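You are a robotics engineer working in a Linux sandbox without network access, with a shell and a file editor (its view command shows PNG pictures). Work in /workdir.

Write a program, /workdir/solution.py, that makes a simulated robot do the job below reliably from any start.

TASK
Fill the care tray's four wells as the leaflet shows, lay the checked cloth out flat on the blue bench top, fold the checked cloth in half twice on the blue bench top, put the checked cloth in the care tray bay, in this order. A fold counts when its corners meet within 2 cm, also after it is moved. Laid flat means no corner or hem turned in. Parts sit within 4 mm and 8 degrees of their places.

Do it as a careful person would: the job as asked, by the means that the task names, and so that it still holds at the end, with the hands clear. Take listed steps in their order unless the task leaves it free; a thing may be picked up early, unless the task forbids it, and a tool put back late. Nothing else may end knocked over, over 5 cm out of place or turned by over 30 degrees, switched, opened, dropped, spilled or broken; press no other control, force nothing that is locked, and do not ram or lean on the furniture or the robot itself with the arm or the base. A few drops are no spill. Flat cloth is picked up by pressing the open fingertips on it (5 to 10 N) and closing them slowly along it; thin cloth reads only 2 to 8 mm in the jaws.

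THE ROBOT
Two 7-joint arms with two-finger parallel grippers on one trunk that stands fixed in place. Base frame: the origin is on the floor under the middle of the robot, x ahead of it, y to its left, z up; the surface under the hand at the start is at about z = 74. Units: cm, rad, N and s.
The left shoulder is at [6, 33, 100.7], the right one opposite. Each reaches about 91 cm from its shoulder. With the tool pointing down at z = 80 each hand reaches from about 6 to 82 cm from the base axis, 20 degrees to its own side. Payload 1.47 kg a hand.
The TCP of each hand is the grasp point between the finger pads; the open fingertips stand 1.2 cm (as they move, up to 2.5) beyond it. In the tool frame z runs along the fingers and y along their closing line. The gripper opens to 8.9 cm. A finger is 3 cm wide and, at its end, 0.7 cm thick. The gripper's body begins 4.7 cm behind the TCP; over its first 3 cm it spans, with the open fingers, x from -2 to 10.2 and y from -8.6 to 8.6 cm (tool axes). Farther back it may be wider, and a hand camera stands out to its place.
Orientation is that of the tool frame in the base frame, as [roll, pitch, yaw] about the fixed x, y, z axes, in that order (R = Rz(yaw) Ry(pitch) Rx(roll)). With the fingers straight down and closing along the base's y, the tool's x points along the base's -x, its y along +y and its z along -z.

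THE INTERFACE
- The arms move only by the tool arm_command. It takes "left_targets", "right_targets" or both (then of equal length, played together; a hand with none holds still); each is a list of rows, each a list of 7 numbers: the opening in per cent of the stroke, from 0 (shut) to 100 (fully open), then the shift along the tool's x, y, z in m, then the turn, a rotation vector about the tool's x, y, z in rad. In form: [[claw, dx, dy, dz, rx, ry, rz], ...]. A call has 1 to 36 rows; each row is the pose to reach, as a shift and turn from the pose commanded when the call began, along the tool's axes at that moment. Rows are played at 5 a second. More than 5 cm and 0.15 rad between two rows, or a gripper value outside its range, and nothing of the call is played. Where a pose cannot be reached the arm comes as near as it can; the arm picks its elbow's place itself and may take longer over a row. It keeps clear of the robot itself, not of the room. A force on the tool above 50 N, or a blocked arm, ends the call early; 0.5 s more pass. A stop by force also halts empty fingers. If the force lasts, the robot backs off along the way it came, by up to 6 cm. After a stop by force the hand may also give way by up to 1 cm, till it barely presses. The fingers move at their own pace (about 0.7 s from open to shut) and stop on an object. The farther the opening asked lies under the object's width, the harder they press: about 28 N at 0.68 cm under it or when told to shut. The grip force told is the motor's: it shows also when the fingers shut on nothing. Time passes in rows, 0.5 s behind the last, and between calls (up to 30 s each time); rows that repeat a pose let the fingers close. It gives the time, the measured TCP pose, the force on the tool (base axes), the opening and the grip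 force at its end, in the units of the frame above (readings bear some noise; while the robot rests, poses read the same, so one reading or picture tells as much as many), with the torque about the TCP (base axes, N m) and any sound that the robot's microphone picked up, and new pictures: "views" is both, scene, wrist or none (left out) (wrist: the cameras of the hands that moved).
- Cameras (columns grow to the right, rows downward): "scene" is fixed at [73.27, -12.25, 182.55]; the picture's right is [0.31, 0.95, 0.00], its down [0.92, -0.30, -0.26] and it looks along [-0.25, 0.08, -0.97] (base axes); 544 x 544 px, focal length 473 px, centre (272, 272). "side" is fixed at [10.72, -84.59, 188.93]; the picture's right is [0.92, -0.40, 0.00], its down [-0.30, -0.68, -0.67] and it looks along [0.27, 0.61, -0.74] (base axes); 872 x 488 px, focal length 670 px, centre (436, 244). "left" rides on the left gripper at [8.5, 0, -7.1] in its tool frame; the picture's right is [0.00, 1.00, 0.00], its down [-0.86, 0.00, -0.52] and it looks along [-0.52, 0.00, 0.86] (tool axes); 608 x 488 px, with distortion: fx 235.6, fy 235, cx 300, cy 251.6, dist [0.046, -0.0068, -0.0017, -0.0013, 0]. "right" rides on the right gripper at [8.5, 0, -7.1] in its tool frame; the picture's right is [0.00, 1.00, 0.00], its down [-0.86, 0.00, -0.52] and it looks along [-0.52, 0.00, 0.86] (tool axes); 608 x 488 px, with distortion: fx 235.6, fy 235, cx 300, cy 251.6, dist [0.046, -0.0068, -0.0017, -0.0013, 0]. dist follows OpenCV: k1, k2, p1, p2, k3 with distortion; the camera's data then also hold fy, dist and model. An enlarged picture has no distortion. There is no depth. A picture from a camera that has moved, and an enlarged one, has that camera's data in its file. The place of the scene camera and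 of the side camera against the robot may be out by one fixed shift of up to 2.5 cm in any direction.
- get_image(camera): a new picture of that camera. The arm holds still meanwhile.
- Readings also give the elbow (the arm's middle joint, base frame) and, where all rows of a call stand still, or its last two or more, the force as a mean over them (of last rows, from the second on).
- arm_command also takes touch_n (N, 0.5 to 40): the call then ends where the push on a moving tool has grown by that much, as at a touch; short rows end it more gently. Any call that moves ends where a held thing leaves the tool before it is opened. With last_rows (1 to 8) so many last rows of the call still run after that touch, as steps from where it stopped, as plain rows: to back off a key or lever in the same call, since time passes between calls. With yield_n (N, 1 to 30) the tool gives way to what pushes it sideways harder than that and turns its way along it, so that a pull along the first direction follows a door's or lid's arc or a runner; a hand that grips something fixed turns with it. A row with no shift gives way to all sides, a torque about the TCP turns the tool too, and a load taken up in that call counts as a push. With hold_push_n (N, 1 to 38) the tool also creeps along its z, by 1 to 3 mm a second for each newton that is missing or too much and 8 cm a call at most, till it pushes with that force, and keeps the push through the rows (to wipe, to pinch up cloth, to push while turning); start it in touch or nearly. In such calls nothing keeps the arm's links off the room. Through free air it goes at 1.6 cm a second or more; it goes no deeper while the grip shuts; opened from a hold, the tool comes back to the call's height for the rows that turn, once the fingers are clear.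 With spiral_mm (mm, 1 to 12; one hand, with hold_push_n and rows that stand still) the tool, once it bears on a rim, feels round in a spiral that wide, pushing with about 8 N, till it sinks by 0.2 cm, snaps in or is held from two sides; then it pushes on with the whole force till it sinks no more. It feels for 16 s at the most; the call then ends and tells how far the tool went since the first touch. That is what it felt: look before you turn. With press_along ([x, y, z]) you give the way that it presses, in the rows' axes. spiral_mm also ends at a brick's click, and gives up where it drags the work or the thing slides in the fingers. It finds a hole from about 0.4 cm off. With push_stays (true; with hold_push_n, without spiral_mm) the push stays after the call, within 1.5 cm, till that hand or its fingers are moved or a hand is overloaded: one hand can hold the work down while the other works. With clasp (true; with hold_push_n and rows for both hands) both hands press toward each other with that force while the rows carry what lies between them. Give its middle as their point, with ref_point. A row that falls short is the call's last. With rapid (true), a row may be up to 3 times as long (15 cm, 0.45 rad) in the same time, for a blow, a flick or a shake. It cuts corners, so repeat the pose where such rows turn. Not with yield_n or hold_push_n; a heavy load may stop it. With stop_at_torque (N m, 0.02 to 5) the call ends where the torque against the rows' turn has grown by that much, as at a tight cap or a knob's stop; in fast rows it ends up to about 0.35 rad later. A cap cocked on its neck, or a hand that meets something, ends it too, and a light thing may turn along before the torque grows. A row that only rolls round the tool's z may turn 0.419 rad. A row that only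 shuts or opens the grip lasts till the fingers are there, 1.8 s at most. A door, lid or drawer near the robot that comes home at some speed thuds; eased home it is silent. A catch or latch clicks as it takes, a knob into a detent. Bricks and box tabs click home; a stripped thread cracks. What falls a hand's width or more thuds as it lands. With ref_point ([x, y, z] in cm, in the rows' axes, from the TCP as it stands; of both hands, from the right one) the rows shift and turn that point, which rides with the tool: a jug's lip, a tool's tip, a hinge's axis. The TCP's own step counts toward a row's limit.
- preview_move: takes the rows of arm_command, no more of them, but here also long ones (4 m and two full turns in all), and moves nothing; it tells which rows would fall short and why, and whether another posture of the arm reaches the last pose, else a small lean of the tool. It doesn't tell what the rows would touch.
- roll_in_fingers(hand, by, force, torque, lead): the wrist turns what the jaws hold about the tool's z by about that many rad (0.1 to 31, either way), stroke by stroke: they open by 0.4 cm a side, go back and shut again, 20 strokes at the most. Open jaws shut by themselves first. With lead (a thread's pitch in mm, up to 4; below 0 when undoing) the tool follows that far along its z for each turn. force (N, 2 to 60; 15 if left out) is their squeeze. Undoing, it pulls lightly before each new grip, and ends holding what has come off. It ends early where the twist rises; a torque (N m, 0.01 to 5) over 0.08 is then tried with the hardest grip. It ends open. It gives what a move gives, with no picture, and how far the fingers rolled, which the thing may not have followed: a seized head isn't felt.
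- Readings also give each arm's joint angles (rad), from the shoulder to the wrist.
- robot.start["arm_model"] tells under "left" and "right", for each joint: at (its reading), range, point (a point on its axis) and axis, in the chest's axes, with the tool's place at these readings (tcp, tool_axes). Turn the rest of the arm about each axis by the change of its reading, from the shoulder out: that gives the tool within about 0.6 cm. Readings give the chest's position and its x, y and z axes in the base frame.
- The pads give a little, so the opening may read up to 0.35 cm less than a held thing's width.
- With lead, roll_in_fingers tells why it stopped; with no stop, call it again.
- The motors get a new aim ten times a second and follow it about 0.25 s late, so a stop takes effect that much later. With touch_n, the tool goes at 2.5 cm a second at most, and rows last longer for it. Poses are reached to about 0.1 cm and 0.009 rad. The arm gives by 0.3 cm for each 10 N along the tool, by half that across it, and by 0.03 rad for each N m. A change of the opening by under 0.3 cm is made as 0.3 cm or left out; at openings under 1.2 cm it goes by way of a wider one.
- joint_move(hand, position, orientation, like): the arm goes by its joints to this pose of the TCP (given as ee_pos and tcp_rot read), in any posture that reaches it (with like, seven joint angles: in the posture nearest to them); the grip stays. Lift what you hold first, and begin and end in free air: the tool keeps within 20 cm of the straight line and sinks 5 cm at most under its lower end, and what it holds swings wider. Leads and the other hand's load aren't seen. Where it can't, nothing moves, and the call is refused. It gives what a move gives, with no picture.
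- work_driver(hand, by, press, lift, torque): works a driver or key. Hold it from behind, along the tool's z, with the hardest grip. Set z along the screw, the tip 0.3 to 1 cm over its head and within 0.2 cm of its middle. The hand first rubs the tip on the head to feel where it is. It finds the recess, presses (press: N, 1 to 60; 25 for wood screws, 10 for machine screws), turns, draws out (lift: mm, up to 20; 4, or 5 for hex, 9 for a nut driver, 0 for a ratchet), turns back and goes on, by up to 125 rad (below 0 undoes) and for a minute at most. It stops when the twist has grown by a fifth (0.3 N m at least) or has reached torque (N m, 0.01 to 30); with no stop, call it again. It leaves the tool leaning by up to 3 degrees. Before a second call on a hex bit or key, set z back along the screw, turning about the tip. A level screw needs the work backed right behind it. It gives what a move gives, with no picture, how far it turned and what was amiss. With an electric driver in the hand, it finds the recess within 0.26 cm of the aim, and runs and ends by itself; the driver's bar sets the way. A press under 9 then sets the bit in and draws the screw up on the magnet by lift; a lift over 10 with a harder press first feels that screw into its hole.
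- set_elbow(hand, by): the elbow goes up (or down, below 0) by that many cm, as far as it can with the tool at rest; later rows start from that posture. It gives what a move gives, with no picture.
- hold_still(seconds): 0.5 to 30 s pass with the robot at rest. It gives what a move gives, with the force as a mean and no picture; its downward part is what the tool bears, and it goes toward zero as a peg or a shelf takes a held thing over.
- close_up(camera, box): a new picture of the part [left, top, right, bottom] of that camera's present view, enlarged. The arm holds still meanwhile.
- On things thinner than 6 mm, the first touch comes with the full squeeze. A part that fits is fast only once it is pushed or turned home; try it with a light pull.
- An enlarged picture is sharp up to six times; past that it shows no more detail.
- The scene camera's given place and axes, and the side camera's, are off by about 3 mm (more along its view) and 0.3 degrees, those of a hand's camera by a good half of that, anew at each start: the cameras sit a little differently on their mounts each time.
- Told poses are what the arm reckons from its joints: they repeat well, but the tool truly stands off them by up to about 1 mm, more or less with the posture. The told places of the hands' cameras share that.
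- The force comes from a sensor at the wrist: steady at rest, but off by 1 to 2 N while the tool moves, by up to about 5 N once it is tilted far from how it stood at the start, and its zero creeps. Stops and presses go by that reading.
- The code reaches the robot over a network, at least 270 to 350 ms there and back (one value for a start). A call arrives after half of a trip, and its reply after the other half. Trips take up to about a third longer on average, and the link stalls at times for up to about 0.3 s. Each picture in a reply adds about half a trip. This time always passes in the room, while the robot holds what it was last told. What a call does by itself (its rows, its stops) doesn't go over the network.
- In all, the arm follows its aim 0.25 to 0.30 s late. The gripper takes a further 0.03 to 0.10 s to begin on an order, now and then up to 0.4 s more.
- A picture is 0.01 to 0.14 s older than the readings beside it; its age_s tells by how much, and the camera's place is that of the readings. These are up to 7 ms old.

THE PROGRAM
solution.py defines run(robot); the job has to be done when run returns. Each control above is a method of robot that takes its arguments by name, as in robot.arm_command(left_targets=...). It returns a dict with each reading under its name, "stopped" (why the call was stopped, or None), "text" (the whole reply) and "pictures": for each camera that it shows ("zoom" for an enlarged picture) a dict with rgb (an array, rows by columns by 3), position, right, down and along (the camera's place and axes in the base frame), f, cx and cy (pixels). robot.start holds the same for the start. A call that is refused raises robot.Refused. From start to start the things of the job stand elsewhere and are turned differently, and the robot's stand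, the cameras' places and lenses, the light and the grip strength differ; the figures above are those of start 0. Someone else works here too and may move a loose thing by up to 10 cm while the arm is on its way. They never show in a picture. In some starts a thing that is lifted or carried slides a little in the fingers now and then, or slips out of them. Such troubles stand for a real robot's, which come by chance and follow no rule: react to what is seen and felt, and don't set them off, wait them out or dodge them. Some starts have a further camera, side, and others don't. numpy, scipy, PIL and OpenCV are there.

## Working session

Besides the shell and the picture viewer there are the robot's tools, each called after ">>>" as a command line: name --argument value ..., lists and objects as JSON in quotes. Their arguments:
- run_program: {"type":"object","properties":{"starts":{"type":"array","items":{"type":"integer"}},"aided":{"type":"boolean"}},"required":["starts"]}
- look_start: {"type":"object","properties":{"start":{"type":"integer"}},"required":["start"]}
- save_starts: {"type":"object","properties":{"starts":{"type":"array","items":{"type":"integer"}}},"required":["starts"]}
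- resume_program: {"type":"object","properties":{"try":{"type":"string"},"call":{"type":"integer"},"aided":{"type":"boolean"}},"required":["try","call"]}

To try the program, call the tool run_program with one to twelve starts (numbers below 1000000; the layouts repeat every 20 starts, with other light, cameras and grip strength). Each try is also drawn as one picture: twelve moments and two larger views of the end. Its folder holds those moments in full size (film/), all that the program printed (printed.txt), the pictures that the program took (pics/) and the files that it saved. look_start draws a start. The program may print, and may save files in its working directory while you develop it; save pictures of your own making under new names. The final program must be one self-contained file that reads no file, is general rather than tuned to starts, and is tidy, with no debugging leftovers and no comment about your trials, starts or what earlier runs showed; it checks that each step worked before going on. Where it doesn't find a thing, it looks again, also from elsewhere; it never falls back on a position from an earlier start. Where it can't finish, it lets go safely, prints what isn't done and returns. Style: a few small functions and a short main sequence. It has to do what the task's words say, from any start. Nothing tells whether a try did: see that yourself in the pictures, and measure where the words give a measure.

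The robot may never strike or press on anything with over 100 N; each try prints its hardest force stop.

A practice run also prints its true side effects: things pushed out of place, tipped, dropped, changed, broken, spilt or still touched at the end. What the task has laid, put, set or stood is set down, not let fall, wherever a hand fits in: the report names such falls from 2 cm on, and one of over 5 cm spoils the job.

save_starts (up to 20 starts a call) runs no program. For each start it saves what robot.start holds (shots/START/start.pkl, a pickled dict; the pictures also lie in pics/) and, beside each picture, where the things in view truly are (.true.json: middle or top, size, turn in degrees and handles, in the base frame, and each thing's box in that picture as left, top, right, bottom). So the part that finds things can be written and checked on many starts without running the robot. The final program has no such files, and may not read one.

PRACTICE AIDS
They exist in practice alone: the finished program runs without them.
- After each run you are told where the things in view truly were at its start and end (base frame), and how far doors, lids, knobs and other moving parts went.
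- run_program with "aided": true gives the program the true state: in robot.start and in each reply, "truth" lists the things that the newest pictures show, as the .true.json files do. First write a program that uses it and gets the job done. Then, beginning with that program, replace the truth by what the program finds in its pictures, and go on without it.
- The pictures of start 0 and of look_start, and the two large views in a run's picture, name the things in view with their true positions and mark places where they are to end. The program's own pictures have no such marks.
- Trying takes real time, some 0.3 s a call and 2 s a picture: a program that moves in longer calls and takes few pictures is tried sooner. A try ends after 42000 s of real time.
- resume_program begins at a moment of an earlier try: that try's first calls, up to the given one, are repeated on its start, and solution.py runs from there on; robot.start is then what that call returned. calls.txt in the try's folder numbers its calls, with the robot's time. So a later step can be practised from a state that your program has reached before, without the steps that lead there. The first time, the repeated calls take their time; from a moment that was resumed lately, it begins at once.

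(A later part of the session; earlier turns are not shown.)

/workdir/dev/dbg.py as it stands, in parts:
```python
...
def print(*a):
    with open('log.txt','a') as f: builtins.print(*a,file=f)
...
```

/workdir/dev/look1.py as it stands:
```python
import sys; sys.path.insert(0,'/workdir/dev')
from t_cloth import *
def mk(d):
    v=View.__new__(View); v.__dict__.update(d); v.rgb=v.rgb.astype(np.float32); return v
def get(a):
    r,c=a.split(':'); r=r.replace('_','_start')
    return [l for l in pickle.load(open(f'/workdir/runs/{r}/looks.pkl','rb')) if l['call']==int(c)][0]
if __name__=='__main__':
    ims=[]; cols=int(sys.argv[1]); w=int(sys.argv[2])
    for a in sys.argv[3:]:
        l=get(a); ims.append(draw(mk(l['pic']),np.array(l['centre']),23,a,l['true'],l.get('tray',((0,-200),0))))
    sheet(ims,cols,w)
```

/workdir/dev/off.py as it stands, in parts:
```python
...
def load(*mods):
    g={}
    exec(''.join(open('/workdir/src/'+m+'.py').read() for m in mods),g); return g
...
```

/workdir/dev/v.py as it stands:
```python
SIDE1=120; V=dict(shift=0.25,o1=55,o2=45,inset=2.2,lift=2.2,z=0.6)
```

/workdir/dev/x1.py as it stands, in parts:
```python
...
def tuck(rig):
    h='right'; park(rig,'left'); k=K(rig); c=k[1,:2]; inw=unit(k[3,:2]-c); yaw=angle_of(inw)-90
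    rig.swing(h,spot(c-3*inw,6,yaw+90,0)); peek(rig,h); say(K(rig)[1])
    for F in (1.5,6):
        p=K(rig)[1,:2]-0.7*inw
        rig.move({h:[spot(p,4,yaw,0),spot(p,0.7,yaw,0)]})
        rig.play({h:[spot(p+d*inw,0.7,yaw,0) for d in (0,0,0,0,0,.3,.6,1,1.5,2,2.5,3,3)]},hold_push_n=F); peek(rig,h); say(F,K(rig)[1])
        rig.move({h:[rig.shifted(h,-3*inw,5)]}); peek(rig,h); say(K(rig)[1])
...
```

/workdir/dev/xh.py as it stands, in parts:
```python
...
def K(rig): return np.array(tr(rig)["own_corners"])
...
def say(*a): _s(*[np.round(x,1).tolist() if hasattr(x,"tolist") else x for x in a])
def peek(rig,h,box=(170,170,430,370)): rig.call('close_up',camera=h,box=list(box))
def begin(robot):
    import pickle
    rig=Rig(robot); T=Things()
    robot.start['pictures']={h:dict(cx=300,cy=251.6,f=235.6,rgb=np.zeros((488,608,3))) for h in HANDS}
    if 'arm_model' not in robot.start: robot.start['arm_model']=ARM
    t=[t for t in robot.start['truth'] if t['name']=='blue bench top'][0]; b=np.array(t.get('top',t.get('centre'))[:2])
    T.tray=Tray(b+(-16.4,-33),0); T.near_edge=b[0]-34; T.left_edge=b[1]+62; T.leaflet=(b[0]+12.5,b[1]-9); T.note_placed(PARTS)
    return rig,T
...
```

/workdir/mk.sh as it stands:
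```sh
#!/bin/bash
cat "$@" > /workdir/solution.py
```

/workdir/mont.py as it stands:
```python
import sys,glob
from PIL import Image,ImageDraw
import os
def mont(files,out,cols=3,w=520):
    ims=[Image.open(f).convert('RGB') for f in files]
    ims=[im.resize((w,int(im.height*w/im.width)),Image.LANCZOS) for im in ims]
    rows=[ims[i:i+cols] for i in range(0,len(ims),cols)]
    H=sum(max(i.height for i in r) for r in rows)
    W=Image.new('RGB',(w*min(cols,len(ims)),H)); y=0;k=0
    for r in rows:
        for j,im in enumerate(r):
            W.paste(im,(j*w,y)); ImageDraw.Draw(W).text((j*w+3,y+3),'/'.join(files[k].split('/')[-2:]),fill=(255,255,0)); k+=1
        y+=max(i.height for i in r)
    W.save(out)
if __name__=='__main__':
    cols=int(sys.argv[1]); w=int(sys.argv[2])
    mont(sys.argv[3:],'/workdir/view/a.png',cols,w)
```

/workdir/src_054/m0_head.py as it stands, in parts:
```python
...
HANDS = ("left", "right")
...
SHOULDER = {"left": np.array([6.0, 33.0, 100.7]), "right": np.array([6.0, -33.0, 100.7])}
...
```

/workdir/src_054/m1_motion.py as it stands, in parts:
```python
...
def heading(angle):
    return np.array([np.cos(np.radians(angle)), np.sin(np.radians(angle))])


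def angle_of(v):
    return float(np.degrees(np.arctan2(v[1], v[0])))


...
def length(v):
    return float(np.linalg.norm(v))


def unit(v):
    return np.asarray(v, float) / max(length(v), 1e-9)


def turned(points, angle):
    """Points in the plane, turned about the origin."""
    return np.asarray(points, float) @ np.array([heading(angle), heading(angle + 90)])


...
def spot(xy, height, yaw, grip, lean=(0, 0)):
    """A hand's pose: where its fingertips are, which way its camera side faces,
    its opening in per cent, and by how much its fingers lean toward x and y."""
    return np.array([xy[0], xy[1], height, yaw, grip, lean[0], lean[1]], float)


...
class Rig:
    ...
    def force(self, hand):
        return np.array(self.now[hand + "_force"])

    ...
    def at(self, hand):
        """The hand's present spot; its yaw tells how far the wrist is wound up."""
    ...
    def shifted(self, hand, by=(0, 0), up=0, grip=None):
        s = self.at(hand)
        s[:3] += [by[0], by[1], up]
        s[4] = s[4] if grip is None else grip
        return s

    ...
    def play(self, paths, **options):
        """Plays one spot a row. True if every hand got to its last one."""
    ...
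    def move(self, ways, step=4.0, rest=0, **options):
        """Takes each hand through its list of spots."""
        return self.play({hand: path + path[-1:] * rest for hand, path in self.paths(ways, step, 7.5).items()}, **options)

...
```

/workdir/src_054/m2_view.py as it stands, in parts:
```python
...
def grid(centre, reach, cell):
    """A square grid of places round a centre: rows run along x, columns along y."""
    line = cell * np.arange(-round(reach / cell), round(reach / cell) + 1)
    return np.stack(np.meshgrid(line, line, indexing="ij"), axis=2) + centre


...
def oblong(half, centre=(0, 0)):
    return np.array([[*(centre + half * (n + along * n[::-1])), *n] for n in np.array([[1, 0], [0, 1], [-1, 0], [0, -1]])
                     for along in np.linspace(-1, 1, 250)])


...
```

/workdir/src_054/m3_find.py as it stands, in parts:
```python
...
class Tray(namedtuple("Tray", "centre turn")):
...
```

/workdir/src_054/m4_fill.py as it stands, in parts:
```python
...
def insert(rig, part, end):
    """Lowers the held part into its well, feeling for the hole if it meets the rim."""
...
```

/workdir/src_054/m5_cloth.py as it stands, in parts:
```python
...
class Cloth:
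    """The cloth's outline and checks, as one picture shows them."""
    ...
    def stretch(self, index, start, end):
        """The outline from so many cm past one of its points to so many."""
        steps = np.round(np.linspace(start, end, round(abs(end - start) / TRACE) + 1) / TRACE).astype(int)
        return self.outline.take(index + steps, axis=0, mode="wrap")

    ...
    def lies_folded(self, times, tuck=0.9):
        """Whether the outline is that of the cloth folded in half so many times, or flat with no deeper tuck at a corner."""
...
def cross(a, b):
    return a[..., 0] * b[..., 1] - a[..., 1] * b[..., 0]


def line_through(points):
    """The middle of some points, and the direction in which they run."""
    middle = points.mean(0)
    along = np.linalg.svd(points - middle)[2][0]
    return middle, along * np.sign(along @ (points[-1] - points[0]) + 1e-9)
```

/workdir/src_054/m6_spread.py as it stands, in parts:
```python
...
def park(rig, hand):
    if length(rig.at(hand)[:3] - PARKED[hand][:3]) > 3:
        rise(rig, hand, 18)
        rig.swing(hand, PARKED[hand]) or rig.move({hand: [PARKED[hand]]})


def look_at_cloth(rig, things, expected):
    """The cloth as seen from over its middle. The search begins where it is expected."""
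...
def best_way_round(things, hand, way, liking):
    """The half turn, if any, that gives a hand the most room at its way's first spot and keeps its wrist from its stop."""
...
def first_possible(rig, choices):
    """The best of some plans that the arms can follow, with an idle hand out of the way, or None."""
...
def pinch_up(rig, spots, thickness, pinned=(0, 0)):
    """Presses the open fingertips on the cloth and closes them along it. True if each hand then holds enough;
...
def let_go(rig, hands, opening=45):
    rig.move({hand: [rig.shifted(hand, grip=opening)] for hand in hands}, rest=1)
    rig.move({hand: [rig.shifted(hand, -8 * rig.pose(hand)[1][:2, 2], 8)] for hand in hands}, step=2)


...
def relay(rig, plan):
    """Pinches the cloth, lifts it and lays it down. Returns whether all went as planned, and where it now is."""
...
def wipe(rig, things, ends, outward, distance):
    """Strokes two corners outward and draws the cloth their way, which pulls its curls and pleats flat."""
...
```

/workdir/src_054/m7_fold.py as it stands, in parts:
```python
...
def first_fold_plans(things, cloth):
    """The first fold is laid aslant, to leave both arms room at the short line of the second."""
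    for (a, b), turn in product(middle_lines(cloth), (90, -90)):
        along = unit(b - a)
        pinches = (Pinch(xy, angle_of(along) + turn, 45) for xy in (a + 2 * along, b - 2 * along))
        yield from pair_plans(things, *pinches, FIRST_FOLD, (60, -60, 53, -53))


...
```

View /workdir/view/a.png

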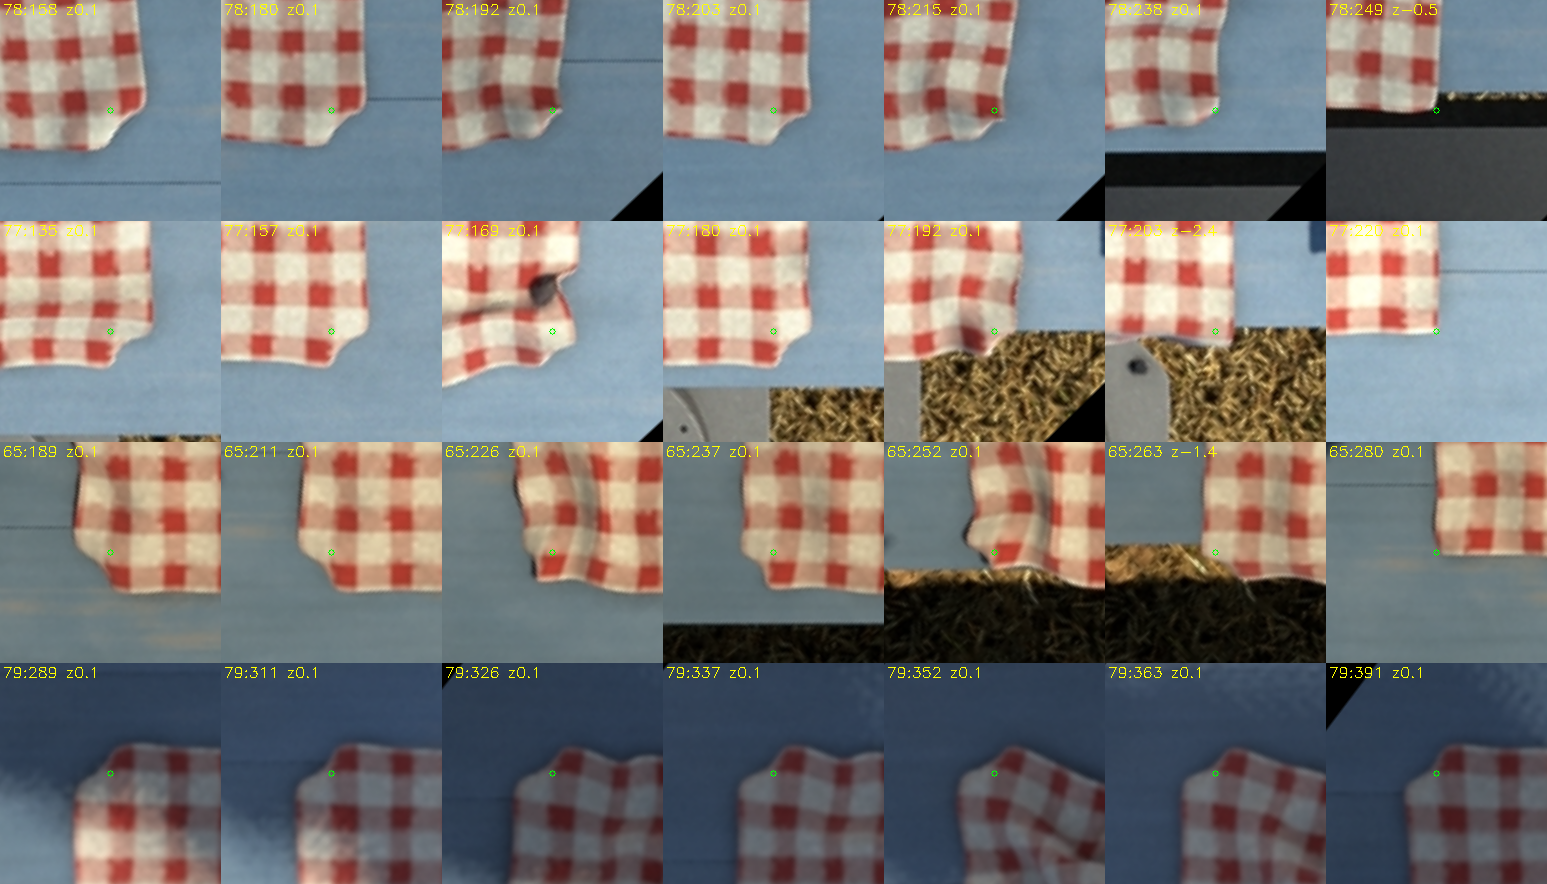

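```bash
cd /workdir
cat > dev/x11.py <<'E'
def run(robot):
    rig,T=begin(robot)
    for course in COURSES:
        cl=look_at_cloth(rig,T,K(rig)[:,:2].mean(0)); cs,g=cl.oblong(); say(g)
        if g.max()<0.95: break
        c=cs[np.argmax(g)]; inw=unit(cs.mean(0)-c); i=np.argmin(np.linalg.norm(K(rig)[:,:2]-c,axis=1))
        h,o=sorted(HANDS, key=lambda hand: length(c - SHOULDER[hand][:2] - 30 * heading(0)))
        def rel(tag): q=K(rig)[i]; say(tag,np.r_[(q[:2]-c)@inw,cross(q[:2]-c,inw),q[2]-74])
        way=np.array([spot(c+s*inw,z,angle_of(-inw),0) for s,z in ((course[0][0],14),)+course])
        way[:,3]+=best_way_round(T,h,way[1:],0)[0]; park(rig,o)
        rig.move({h:way[:2]},rest=1); rel('\nstart'); peek(rig,h)
        for s in way[2:]:
            rig.move({h:[s]},step=0.4); rel('>'); say(rig.force(h)[2]); peek(rig,h)
        rig.move({h:[rig.shifted(h,up=4)]},step=2); rel('up'); peek(rig,h)
    else: cl=look_at_cloth(rig,T,K(rig)[:,:2].mean(0)); say(cl.oblong()[1])
E
echo "COURSES=[((0,2.0),(1.5,1.5),(3,1.0),(4.5,0.3)),((-0.5,1.7),(1.5,1.3),(3.5,0.9),(5,0.3)),((-1.5,1.2),(0.5,1.0),(3,0.7),(4.5,0.3))]" > dev/v.py; ./mk.sh src/m[0-7]*.py dev/dbg.py dev/xh.py dev/x11.py dev/v.py
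```

```text
(no output)
```

>>> resume_program --try "054_start78" --call 180 --aided true

```text
start 78: the program ran to its end; ended at 487 s after 44 calls; force stops 0; side effects: none; picture: runs/060_start78/film.png
truly, at the start (base frame, cm): flax oil bottle middle [55.9, -57.5, 78.9], turned 161.0 degrees; wax tin middle [53.2, -23.2, 75.7], turned 21.0 degrees; scouring salt jar middle [59.1, -49.4, 77.5], turned -178.0 degrees; pot brush middle [61.5, -9.0, 77.5], turned -175.0 degrees; checked cloth middle [41.7, 27.5, 75.8], its own corners [[38.5, 32.4, 74.1], [30.9, 29.7, 75.2], [48.1, 27.5, 74.9], [52.6, 33.6, 74.1]], 25% lying open; blue bench top top [53.0, -10.0, 74.0], turned -90.0 degrees; care tray bay top [33.5, -43.0, 74.6], turned -90.0 degrees; care tray middle [36.6, -43.0, 75.4], turned -90.0 degrees; leaflet middle [75.7, -46.7, 87.3], turned -90.0 degrees
truly, at the end (base frame, cm): flax oil bottle middle [47.4, -34.8, 80.3], turned 147.0 degrees; wax tin middle [47.5, -40.3, 77.1], turned -21.0 degrees; scouring salt jar middle [47.5, -45.9, 78.9], turned 179.0 degrees; pot brush middle [47.5, -51.1, 78.9], turned -178.0 degrees; checked cloth middle [47.0, 5.6, 74.1], its own corners [[63.2, -11.2, 74.6], [63.7, 22.1, 74.5], [30.4, 21.9, 74.1], [31.5, -9.3, 74.1]], 99% lying open; blue bench top top [53.0, -10.0, 74.0], turned -90.0 degrees; care tray bay top [33.5, -43.0, 74.6], turned -90.0 degrees
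2: 101% [1.5, 0.1, 0.5, 0.3]; 
start [2.2, 0.0, 0.1]; > [2.2, 0.0, 0.1]; -0.1; > [2.2, 0.0, 0.1]; 0.2; > [2.2, 0.0, 0.1]; 0.1; up [2.2, 0.0, 0.1]; 16: 101% [1.5, 0.1, 0.5, 0.3]; 
start [2.2, 0.1, 0.1]; > [2.2, 0.1, 0.1]; 0.0; > [2.2, 0.1, 0.1]; -0.3; > [2.2, 0.1, 0.1]; 0.0; up [2.2, 0.1, 0.1]; 30: 101% [1.5, 0.1, 0.5, 0.3]; 
start [2.2, 0.0, 0.1]; > [2.2, 0.0, 0.1]; 0.1; > [2.2, 0.0, 0.1]; 0.0; > [2.2, 0.0, 0.1]; -0.3; up [2.2, 0.0, 0.1]; 44: 101% [1.4, 0.1, 0.5, 0.2];
```

```bash
cd /workdir && python mont.py 5 320 $(ls runs/060_start78/pics/*zoom.png | tail -12 | grep -v XXX | sed -n '1,5p;7,11p'); ls runs/060_start78/pics/*zoom.png | tail -12 | xargs -n1 basename | tr '\n' ' '; tail -14 runs/060_start78/calls.txt | tr '\n' ';'
```

```text
238_zoom.png 240_zoom.png 243_zoom.png 245_zoom.png 247_zoom.png 251_zoom.png 253_zoom.png 255_zoom.png 257_zoom.png 259_zoom.png 261_zoom.png 266_zoom.png 211 471.3 s arm_command;212 471.6 s close_up;213 473.6 s arm_command;214 473.9 s close_up;215 476.3 s arm_command;216 476.6 s close_up;217 478.5 s arm_command;218 478.8 s close_up;219 480.3 s arm_command;220 480.6 s close_up;221 482.4 s arm_command;222 484.5 s joint_move;223 486.3 s arm_command;224 486.6 s close_up;
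```

View /workdir/view/a.png

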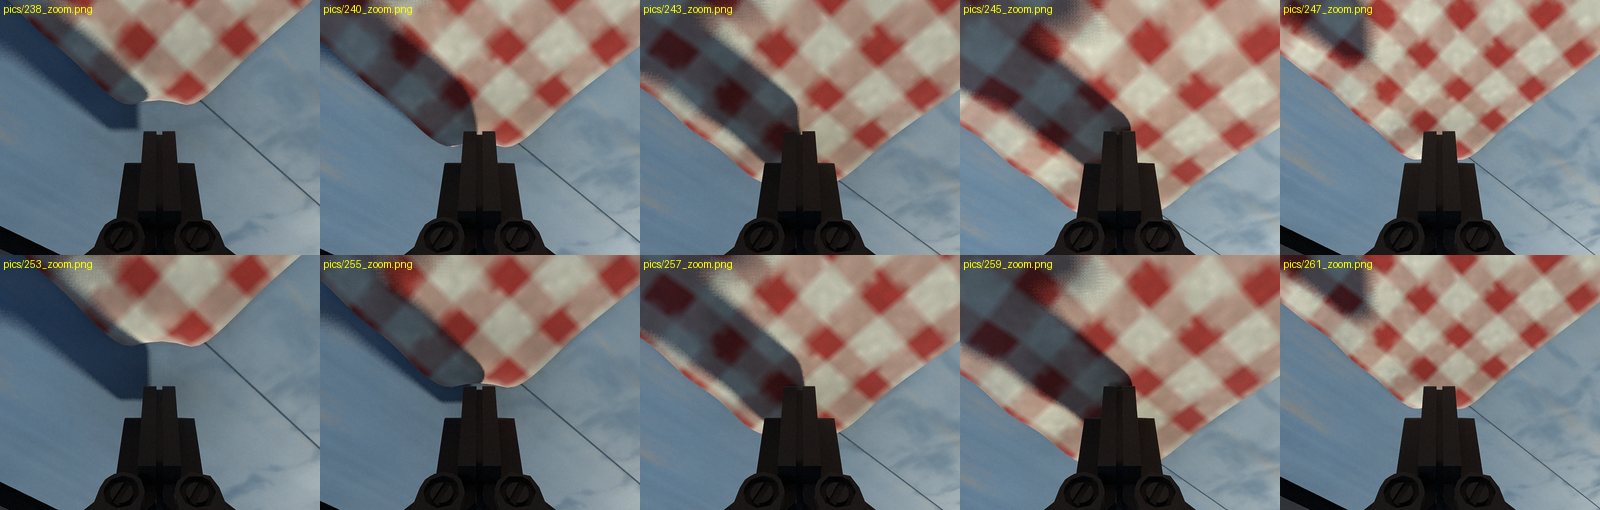

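```bash
cd /workdir
cat > dev/x12.py <<'E'
def run(robot):
    rig,T=begin(robot)
    cl=look_at_cloth(rig,T,K(rig)[:,:2].mean(0)); cs,g=cl.oblong(); say(g)
    c=cs[np.argmax(g)]; inw=unit(cs.mean(0)-c); i=np.argmin(np.linalg.norm(K(rig)[:,:2]-c,axis=1))
    h,o=sorted(HANDS, key=lambda hand: length(c - SHOULDER[hand][:2] - 30 * heading(0)))
    def rel(tag): q=K(rig)[i]; say(tag,np.r_[(q[:2]-c)@inw,cross(q[:2]-c,inw),q[2]-74])
    def ideal(tag): k=K(rig); q=k[i]-(k[i-1]+k[(i+1)%4]-k[i-2]); say(tag,np.r_[q[:2]@inw,cross(q[:2],inw),k[i,2]-74])
    way=np.array([spot(c+s*inw,z,angle_of(-inw),gr) for s,z,gr in ((4.6,14,45),(4.6,0.5,45))+COURSE])
    way[:,3]+=best_way_round(T,h,way[1:],0)[0]; park(rig,o)
    rig.move({h:way[:1]}); pinch_up(rig,{h:way[1]},0.08); rel('\npinched'); peek(rig,h)
    for s in way[2:]:
        rig.move({h:[s]},step=1); rel('>'); peek(rig,h)
    let_go(rig,[h]); rel('free'); peek(rig,h)
    for d,dist in ((180*(inw[0]<0),4),(180*(inw[0]>0),2)):
        cl=look_at_cloth(rig,T,K(rig)[:,:2].mean(0)); cs,g=cl.oblong(); say(g)
        e=np.argsort(cs@heading(d))[2:]; wipe(rig,T,cs[e],unit(cs[e].mean(0)-cs.mean(0)),dist); ideal('\nwiped')
    cl=look_at_cloth(rig,T,K(rig)[:,:2].mean(0)); say(cl.oblong()[1],cl.lies_folded(0))
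    if cl.lies_folded(0):
        plan=first_possible(rig,first_fold_plans(T,cl)); relay(rig,plan); k=K(rig); say(i,np.c_[turned(k[:,:2]-plan.middle,-plan.direction),k[:,2]-74])
        look_at_cloth(rig,T,plan.middle)
E
echo "COURSE=((4.6,3,0),(2.1,3,0),(2.1,1.3,0),(4.1,0.5,0),(6.1,0.4,0))" > dev/v.py; ./mk.sh src/m[0-7]*.py dev/dbg.py dev/xh.py dev/x12.py dev/v.py
```

```text
(no output)
```

>>> resume_program --try "054_start78" --call 180 --aided true

```text
start 78: the program crashed; ended at 514 s after 47 calls; force stops 0; side effects: none; picture: runs/061_start78/film.png
truly, at the start (base frame, cm): flax oil bottle middle [55.9, -57.5, 78.9], turned 161.0 degrees; wax tin middle [53.2, -23.2, 75.7], turned 21.0 degrees; scouring salt jar middle [59.1, -49.4, 77.5], turned -178.0 degrees; pot brush middle [61.5, -9.0, 77.5], turned -175.0 degrees; checked cloth middle [41.7, 27.5, 75.8], its own corners [[38.5, 32.4, 74.1], [30.9, 29.7, 75.2], [48.1, 27.5, 74.9], [52.6, 33.6, 74.1]], 25% lying open; blue bench top top [53.0, -10.0, 74.0], turned -90.0 degrees; care tray bay top [33.5, -43.0, 74.6], turned -90.0 degrees; care tray middle [36.6, -43.0, 75.4], turned -90.0 degrees; leaflet middle [75.7, -46.7, 87.3], turned -90.0 degrees
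truly, at the end (base frame, cm): flax oil bottle middle [47.4, -34.8, 80.3], turned 147.0 degrees; wax tin middle [47.5, -40.3, 77.1], turned -21.0 degrees; scouring salt jar middle [47.5, -45.9, 78.9], turned 179.0 degrees; pot brush middle [47.5, -51.1, 78.9], turned -178.0 degrees; checked cloth middle [46.1, 2.8, 74.1], its own corners [[62.4, -14.0, 74.7], [63.0, 19.4, 74.4], [29.6, 19.3, 74.1], [29.1, -13.1, 74.1]], 99% lying open; blue bench top top [53.0, -10.0, 74.0], turned -90.0 degrees; care tray bay top [33.5, -43.0, 74.6], turned -90.0 degrees
2: 101% [1.5, 0.1, 0.5, 0.2]; 
pinched [0.9, 0.2, 0.7]; > [0.9, 0.3, 3.5]; > [-1.5, 0.3, 3.5]; > [-1.5, 0.3, 1.8]; > [0.4, 0.3, 1.0]; > [2.5, 0.3, 0.9]; free [-0.2, 1.4, 0.1]; 25: 96% [1.3, 0.5, 0.6, 0.7]; 
wiped [1.8, -0.9, 0.1]; 36: 100% [0.6, 0.2, 0.4, 0.4]; 
wiped [0.8, -0.6, 0.1]; 47: 100% Traceback (most recent call last):
    return bound(*args, **kwds)
numpy._core._exceptions._UFuncOutputCastingError: Cannot cast ufunc 'multiply' output from dtype('float64') to dtype('bool') with casting rule 'same_kind'

During handling of the above exception, another exception occurred:

Traceback (most recent call last):
  File "solution.py", line 1504, in run
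    cl=look_at_cloth(rig,T,K(rig)[:,:2].mean(0)); say(cl.oblong()[1],cl.lies_folded(0))
                                                  ~~~^^^^^^^^^^^^^^^^^^^^^^^^^^^^^^^^^^
  File "solution.py", line 1477, in say
    def say(*a): _s(*[np.round(x,1).tolist() if hasattr(x,"tolist") else x for x in a])
                      ~~~~~~~~^^^^^
numpy._core._exceptions._UFuncOutputCastingError: Cannot cast ufunc 'multiply' output from dtype('float64') to dtype('bool') with casting rule 'same_kind'
```

```bash
cd /workdir && d=$(ls -d runs/*_start78 | tail -1); python mont.py 6 266 $(ls $d/pics/*zoom.png | tail -12)
```

```text
(no output)
```

View /workdir/view/a.png

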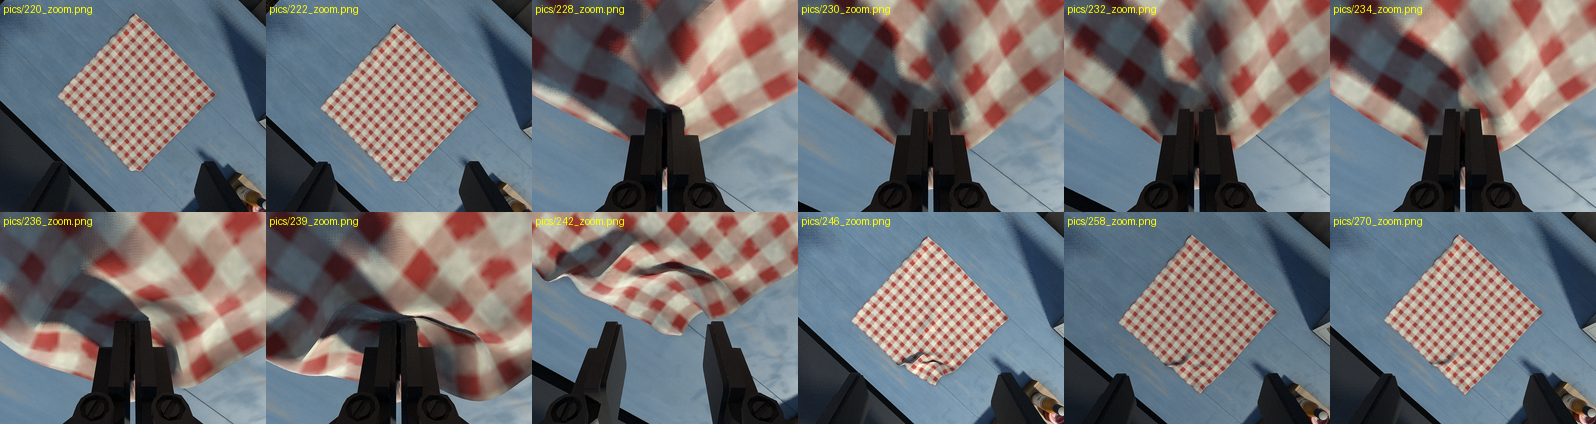

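```bash
cd /workdir && sed -i 's/if hasattr(x,"tolist") else x/if hasattr(x,"tolist") and x.dtype!=bool else x/' dev/xh.py && sed -i "s/; peek(rig,h)//g" dev/x12.py && echo "COURSE=((4.6,3,0),(3.6,3,0),(4.6,0.6,0))" > dev/v.py; ./mk.sh src/m[0-7]*.py dev/dbg.py dev/xh.py dev/x12.py dev/v.py
```

```text
(no output)
```

>>> resume_program --try "054_start78" --call 180 --aided true

```text
start 78: the program ran to its end; ended at 508 s after 38 calls; force stops 0; side effects: none; picture: runs/062_start78/film.png
truly, at the start (base frame, cm): flax oil bottle middle [55.9, -57.5, 78.9], turned 161.0 degrees; wax tin middle [53.2, -23.2, 75.7], turned 21.0 degrees; scouring salt jar middle [59.1, -49.4, 77.5], turned -178.0 degrees; pot brush middle [61.5, -9.0, 77.5], turned -175.0 degrees; checked cloth middle [41.7, 27.5, 75.8], its own corners [[38.5, 32.4, 74.1], [30.9, 29.7, 75.2], [48.1, 27.5, 74.9], [52.6, 33.6, 74.1]], 25% lying open; blue bench top top [53.0, -10.0, 74.0], turned -90.0 degrees; care tray bay top [33.5, -43.0, 74.6], turned -90.0 degrees; care tray middle [36.6, -43.0, 75.4], turned -90.0 degrees; leaflet middle [75.7, -46.7, 87.3], turned -90.0 degrees
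truly, at the end (base frame, cm): flax oil bottle middle [47.4, -34.8, 80.3], turned 147.0 degrees; wax tin middle [47.5, -40.3, 77.1], turned -21.0 degrees; scouring salt jar middle [47.5, -45.9, 78.9], turned 179.0 degrees; pot brush middle [47.5, -51.1, 78.9], turned -178.0 degrees; checked cloth middle [46.8, 3.6, 74.1], its own corners [[62.8, -13.4, 74.8], [64.0, 20.0, 74.4], [30.5, 20.4, 74.1], [31.1, -11.3, 74.1]], 99% lying open; blue bench top top [53.0, -10.0, 74.0], turned -90.0 degrees; care tray bay top [33.5, -43.0, 74.6], turned -90.0 degrees
2: 101% [1.5, 0.1, 0.5, 0.2]; 
pinched [1.1, 0.5, 0.7]; > [1.1, 0.5, 3.6]; > [0.0, 0.6, 3.5]; > [1.0, 0.4, 1.0]; free [-0.7, 0.4, 0.1]; 16: 98% [0.9, 0.1, 0.6, 0.4]; 
wiped [2.5, 0.5, 0.1]; 27: 100% [1.0, 0.0, 0.3, 0.3]; 
wiped [2.5, 0.0, 0.1]; 38: 101% [1.1, 0.2, 0.3, 0.3] False;
```

```bash
cd /workdir
cat > dev/x13.py <<'E'
def run(robot):
    rig,T=begin(robot)
    cl=look_at_cloth(rig,T,K(rig)[:,:2].mean(0)); cs,g=cl.oblong(); say(g)
    c=cs[np.argmax(g)]; inw=unit(cs.mean(0)-c); i=np.argmin(np.linalg.norm(K(rig)[:,:2]-c,axis=1))
    h,o=sorted(HANDS, key=lambda hand: length(c - SHOULDER[hand][:2] - 30 * heading(0)))
    def rel(tag): q=K(rig)[i]; say(tag,np.r_[(q[:2]-c)@inw,cross(q[:2]-c,inw),q[2]-74])
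    def ideal(tag): k=K(rig); q=k[i]-(k[i-1]+k[(i+1)%4]-k[i-2]); say(tag,np.r_[q[:2]@inw,cross(q[:2],inw),k[i,2]-74])
    yaw=angle_of(-inw); S=lambda s,z,g,l=0: spot(c+s*inw,z,yaw,g,l*inw)
    park(rig,o)
    rig.move({h:[S(4.6,14,45)]}); pinch_up(rig,{h:S(4.6,0.5,45)},0.08); rel('\npinched')
    MEND(rig,h,S,rel)
    rig.move({h:[rig.shifted(h,up=4)]},step=2); rel('free'); peek(rig,h)
    for d,dist in ((180*(inw[0]<0),4),(180*(inw[0]>0),2)):
        cl=look_at_cloth(rig,T,K(rig)[:,:2].mean(0)); cs,g=cl.oblong(); say(g)
        e=np.argsort(cs@heading(d))[2:]; wipe(rig,T,cs[e],unit(cs[e].mean(0)-cs.mean(0)),dist); ideal('\nwiped')
    cl=look_at_cloth(rig,T,K(rig)[:,:2].mean(0)); say(cl.oblong()[1],cl.lies_folded(0))
    if cl.lies_folded(0):
        plan=first_possible(rig,first_fold_plans(T,cl)); relay(rig,plan); k=K(rig); say(i,np.c_[turned(k[:,:2]-plan.middle,-plan.direction),k[:,2]-74])
        look_at_cloth(rig,T,plan.middle)
E
cat > dev/v.py <<'E'
def MEND(rig,h,S,rel):
    rig.move({h:[S(4.6,2.5,0),S(3.1,2.5,0),S(3.1,0.3,0)]},step=1); rel('down')
    for a in (((3.1,0),(3.1,0),(3.1,0),(3.6,18),(4.0,25)),((4.0,25),(4.3,32),(4.6,39),(4.9,45),(4.9,45))):
        z=rig.at(h)[2]; rig.play({h:[S(s,z,g) for s,g in a]},hold_push_n=4); rel('open')
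E
./mk.sh src/m[0-7]*.py dev/dbg.py dev/xh.py dev/x13.py dev/v.py
```

```text
(no output)
```

>>> resume_program --try "054_start78" --call 180 --aided true

```text
start 78: the program ran to its end; ended at 562 s after 56 calls; force stops 0; side effects: none; picture: runs/063_start78/film.png
truly, at the start (base frame, cm): flax oil bottle middle [55.9, -57.5, 78.9], turned 161.0 degrees; wax tin middle [53.2, -23.2, 75.7], turned 21.0 degrees; scouring salt jar middle [59.1, -49.4, 77.5], turned -178.0 degrees; pot brush middle [61.5, -9.0, 77.5], turned -175.0 degrees; checked cloth middle [41.7, 27.5, 75.8], its own corners [[38.5, 32.4, 74.1], [30.9, 29.7, 75.2], [48.1, 27.5, 74.9], [52.6, 33.6, 74.1]], 25% lying open; blue bench top top [53.0, -10.0, 74.0], turned -90.0 degrees; care tray bay top [33.5, -43.0, 74.6], turned -90.0 degrees; care tray middle [36.6, -43.0, 75.4], turned -90.0 degrees; leaflet middle [75.7, -46.7, 87.3], turned -90.0 degrees
truly, at the end (base frame, cm): flax oil bottle middle [47.4, -34.8, 80.3], turned 147.0 degrees; wax tin middle [47.5, -40.3, 77.1], turned -21.0 degrees; scouring salt jar middle [47.5, -45.9, 78.9], turned 179.0 degrees; pot brush middle [47.5, -51.1, 78.9], turned -178.0 degrees; checked cloth middle [48.2, 4.0, 74.2], its own corners [[66.4, 2.4, 75.0], [37.6, 19.2, 74.8], [38.0, 19.1, 74.3], [66.4, 2.0, 74.9]], 52% lying open; blue bench top top [53.0, -10.0, 74.0], turned -90.0 degrees; care tray bay top [33.5, -43.0, 74.6], turned -90.0 degrees
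2: 101% [1.5, 0.1, 0.5, 0.2]; 
pinched [1.0, 0.2, 0.8]; down [-0.7, 0.2, 0.9]; open [0.4, 0.6, 0.6]; open [0.5, 0.1, 0.1]; free [-0.7, 0.1, 0.1]; 16: 98% [1.0, 0.2, 0.6, 0.4]; 
wiped [1.5, -0.5, 0.1]; 27: 100% [0.6, 0.2, 0.3, 0.3]; 
wiped [0.6, -0.4, 0.1]; 38: 101% [0.4, 0.0, 0.3, 0.3] True; 3 [[-7.8, 16.7, 1.0], [-8.0, -16.6, 0.8], [-8.1, -16.2, 0.3], [-7.5, 16.9, 0.9]]; 56: 52% (0.4)
```

```bash
cd /workdir
cat > dev/t_tuck.py <<'E'
import sys,glob; sys.path.insert(0,'/workdir/dev')
from look1 import *
rows=[]
for f in sorted(glob.glob('/workdir/runs/0[4-9]*/looks.pkl')):
    for l in pickle.load(open(f,'rb')):
        k=np.array(l['true'])
        if l['op'] is None or l['op']<0.97 or 'tray' not in l: continue
        cl=Cloth(mk(l['pic']),grid(np.array(l['centre']),32,0.1),Tray(*l['tray']),0)
        cs,g=cl.oblong()
        for c,gap in zip(cs,g):
            i=np.argmin(np.linalg.norm(k[:,:2]-c,axis=1)); inw=unit(cs.mean(0)-c)
            j=np.argmin(np.linalg.norm(cl.outline-c,axis=1))
            (a,u),(b,v)=(line_through(cl.stretch(j,w*2.6,w*7)) for w in (1,-1))
            x=a+u*cross(b-a,v)/cross(u,v); loc=np.linalg.norm(cl.outline-x,axis=1).min()
            p,q=cl.stretch(j,-2,2)[[0,-1]]; bulge=(p+q)/2@inw-cl.outline[j]@inw
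            rows.append((round((k[i,:2]-c)@inw,1),round(k[i,2]-74,1),round(gap,1),round(loc,1),round(bulge,2),round(cl.share,3),f.split('/')[-2],l['call']))
pickle.dump(rows,open('/workdir/view/tuck.pkl','wb'))
print(len(rows))
for r in sorted(rows,key=lambda r:r[4])[:60]: print(*r,end=' | ')
E
python dev/t_tuck.py 2>&1 | sed 's/_start/_/g' | fold -w 240
```

```text
384
2.0 0.1 1.4 2.1 0.17 0.995 054_79 311 | 2.5 0.1 1.6 1.9 0.18 1.001 054_72 381 | 2.3 0.1 1.5 1.8 0.2 0.994 045_46 217 | 2.4 0.1 1.5 1.7 0.21 0.981 054_78 373 | 2.0 0.1 1.5 2.2 0.22 0.991 054_79 300 | 2.2 0.1 1.5 1.9 0.22 1.008 060_78 2 | 1.8
 0.1 1.4 1.9 0.23 0.999 054_79 391 | 2.2 0.1 1.5 1.9 0.23 1.008 060_78 16 | 2.2 0.1 1.5 1.9 0.23 1.008 060_78 30 | 2.3 0.1 1.5 1.9 0.24 1.002 054_78 180 | 2.2 0.1 1.5 2.0 0.24 0.966 054_79 289 | 2.7 0.1 1.8 1.7 0.25 0.988 054_65 200 | 2.6 0
.1 1.7 1.7 0.25 0.992 054_65 211 | 2.2 0.1 1.5 1.9 0.25 1.007 060_78 44 | 2.2 0.1 1.5 1.9 0.25 1.008 061_78 2 | 2.6 0.1 1.6 1.5 0.26 0.992 054_77 180 | 2.7 0.1 1.7 1.5 0.27 1.007 045_42 145 | 2.1 0.1 1.2 1.7 0.27 1.009 045_46 261 | 2.4 0.1 
1.4 1.5 0.27 1.0 054_78 203 | 2.2 0.1 1.5 1.9 0.27 1.007 062_78 2 | 2.2 0.1 1.5 1.9 0.27 1.007 063_78 2 | 1.9 0.1 0.9 1.8 0.28 1.077 054_78 249 | 1.9 0.1 1.3 1.8 0.28 1.0 054_79 402 | 2.6 0.1 1.7 1.9 0.31 0.982 054_78 169 | 2.7 0.1 1.6 1.3 
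0.33 0.983 045_42 189 | 2.8 0.1 1.7 1.8 0.33 0.987 054_77 146 | 2.2 0.1 1.2 1.6 0.33 0.998 054_78 384 | 2.4 0.1 1.5 1.5 0.35 1.009 045_45 298 | 2.5 0.1 1.5 1.8 0.35 0.993 054_77 157 | 2.6 0.1 1.5 1.7 0.42 0.991 054_72 370 | 2.5 0.1 1.4 1.2 
0.45 1.024 045_42 172 | 2.4 0.1 1.3 1.4 0.49 1.025 045_42 216 | 1.9 0.1 1.1 1.7 0.49 0.983 054_79 337 | 2.7 0.1 1.9 0.1 0.54 0.971 054_77 169 | 2.1 0.1 1.2 1.1 0.54 1.008 062_78 38 | -0.1 0.3 0.4 0.8 0.58 0.982 054_78 169 | 1.9 0.1 1.1 1.4 
0.58 0.96 054_79 326 | 1.5 -0.6 0.2 3.5 0.64 1.028 054_65 252 | 2.2 -0.5 0.1 3.1 0.64 1.077 054_78 249 | 2.7 0.1 1.3 1.3 0.66 0.981 045_42 163 | 2.4 0.1 1.3 1.1 0.66 0.994 054_78 226 | -0.4 0.1 0.4 0.8 0.67 0.955 054_65 280 | 2.6 0.1 1.5 1.
1 0.68 0.99 054_65 237 | 1.9 0.1 1.4 0.8 0.72 0.977 054_78 215 | 2.6 0.1 1.4 1.3 0.76 1.008 045_53 141 | 0.1 0.1 0.7 0.9 0.8 0.981 054_78 373 | -0.5 0.1 0.1 0.9 0.83 1.006 054_75 486 | -0.3 0.1 0.4 0.9 0.85 0.955 054_65 280 | 3.4 0.1 0.8 0.
1 0.86 1.028 054_65 252 | 0.5 0.1 0.9 0.9 0.87 0.988 054_75 339 | 1.9 0.1 1.0 0.8 0.89 1.006 054_75 486 | -0.1 0.3 0.6 0.9 0.92 0.991 054_72 370 | 0.3 0.1 0.8 1.0 0.94 0.993 054_75 350 | 0.8 0.1 1.0 0.7 0.97 0.976 063_78 16 | 1.0 0.1 0.9 0.
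2 0.98 0.996 062_78 27 | 0.5 0.1 0.7 1.0 1.0 1.018 054_69 191 | 1.1 0.1 0.9 0.2 1.0 0.984 062_78 16 | 0.2 0.1 0.5 1.1 1.01 0.981 045_42 163 | 0.5 0.1 0.5 0.6 1.01 1.013 054_64 146 | 0.5 1.7 0.5 0.6 1.01 1.018 054_69 191 | 
```

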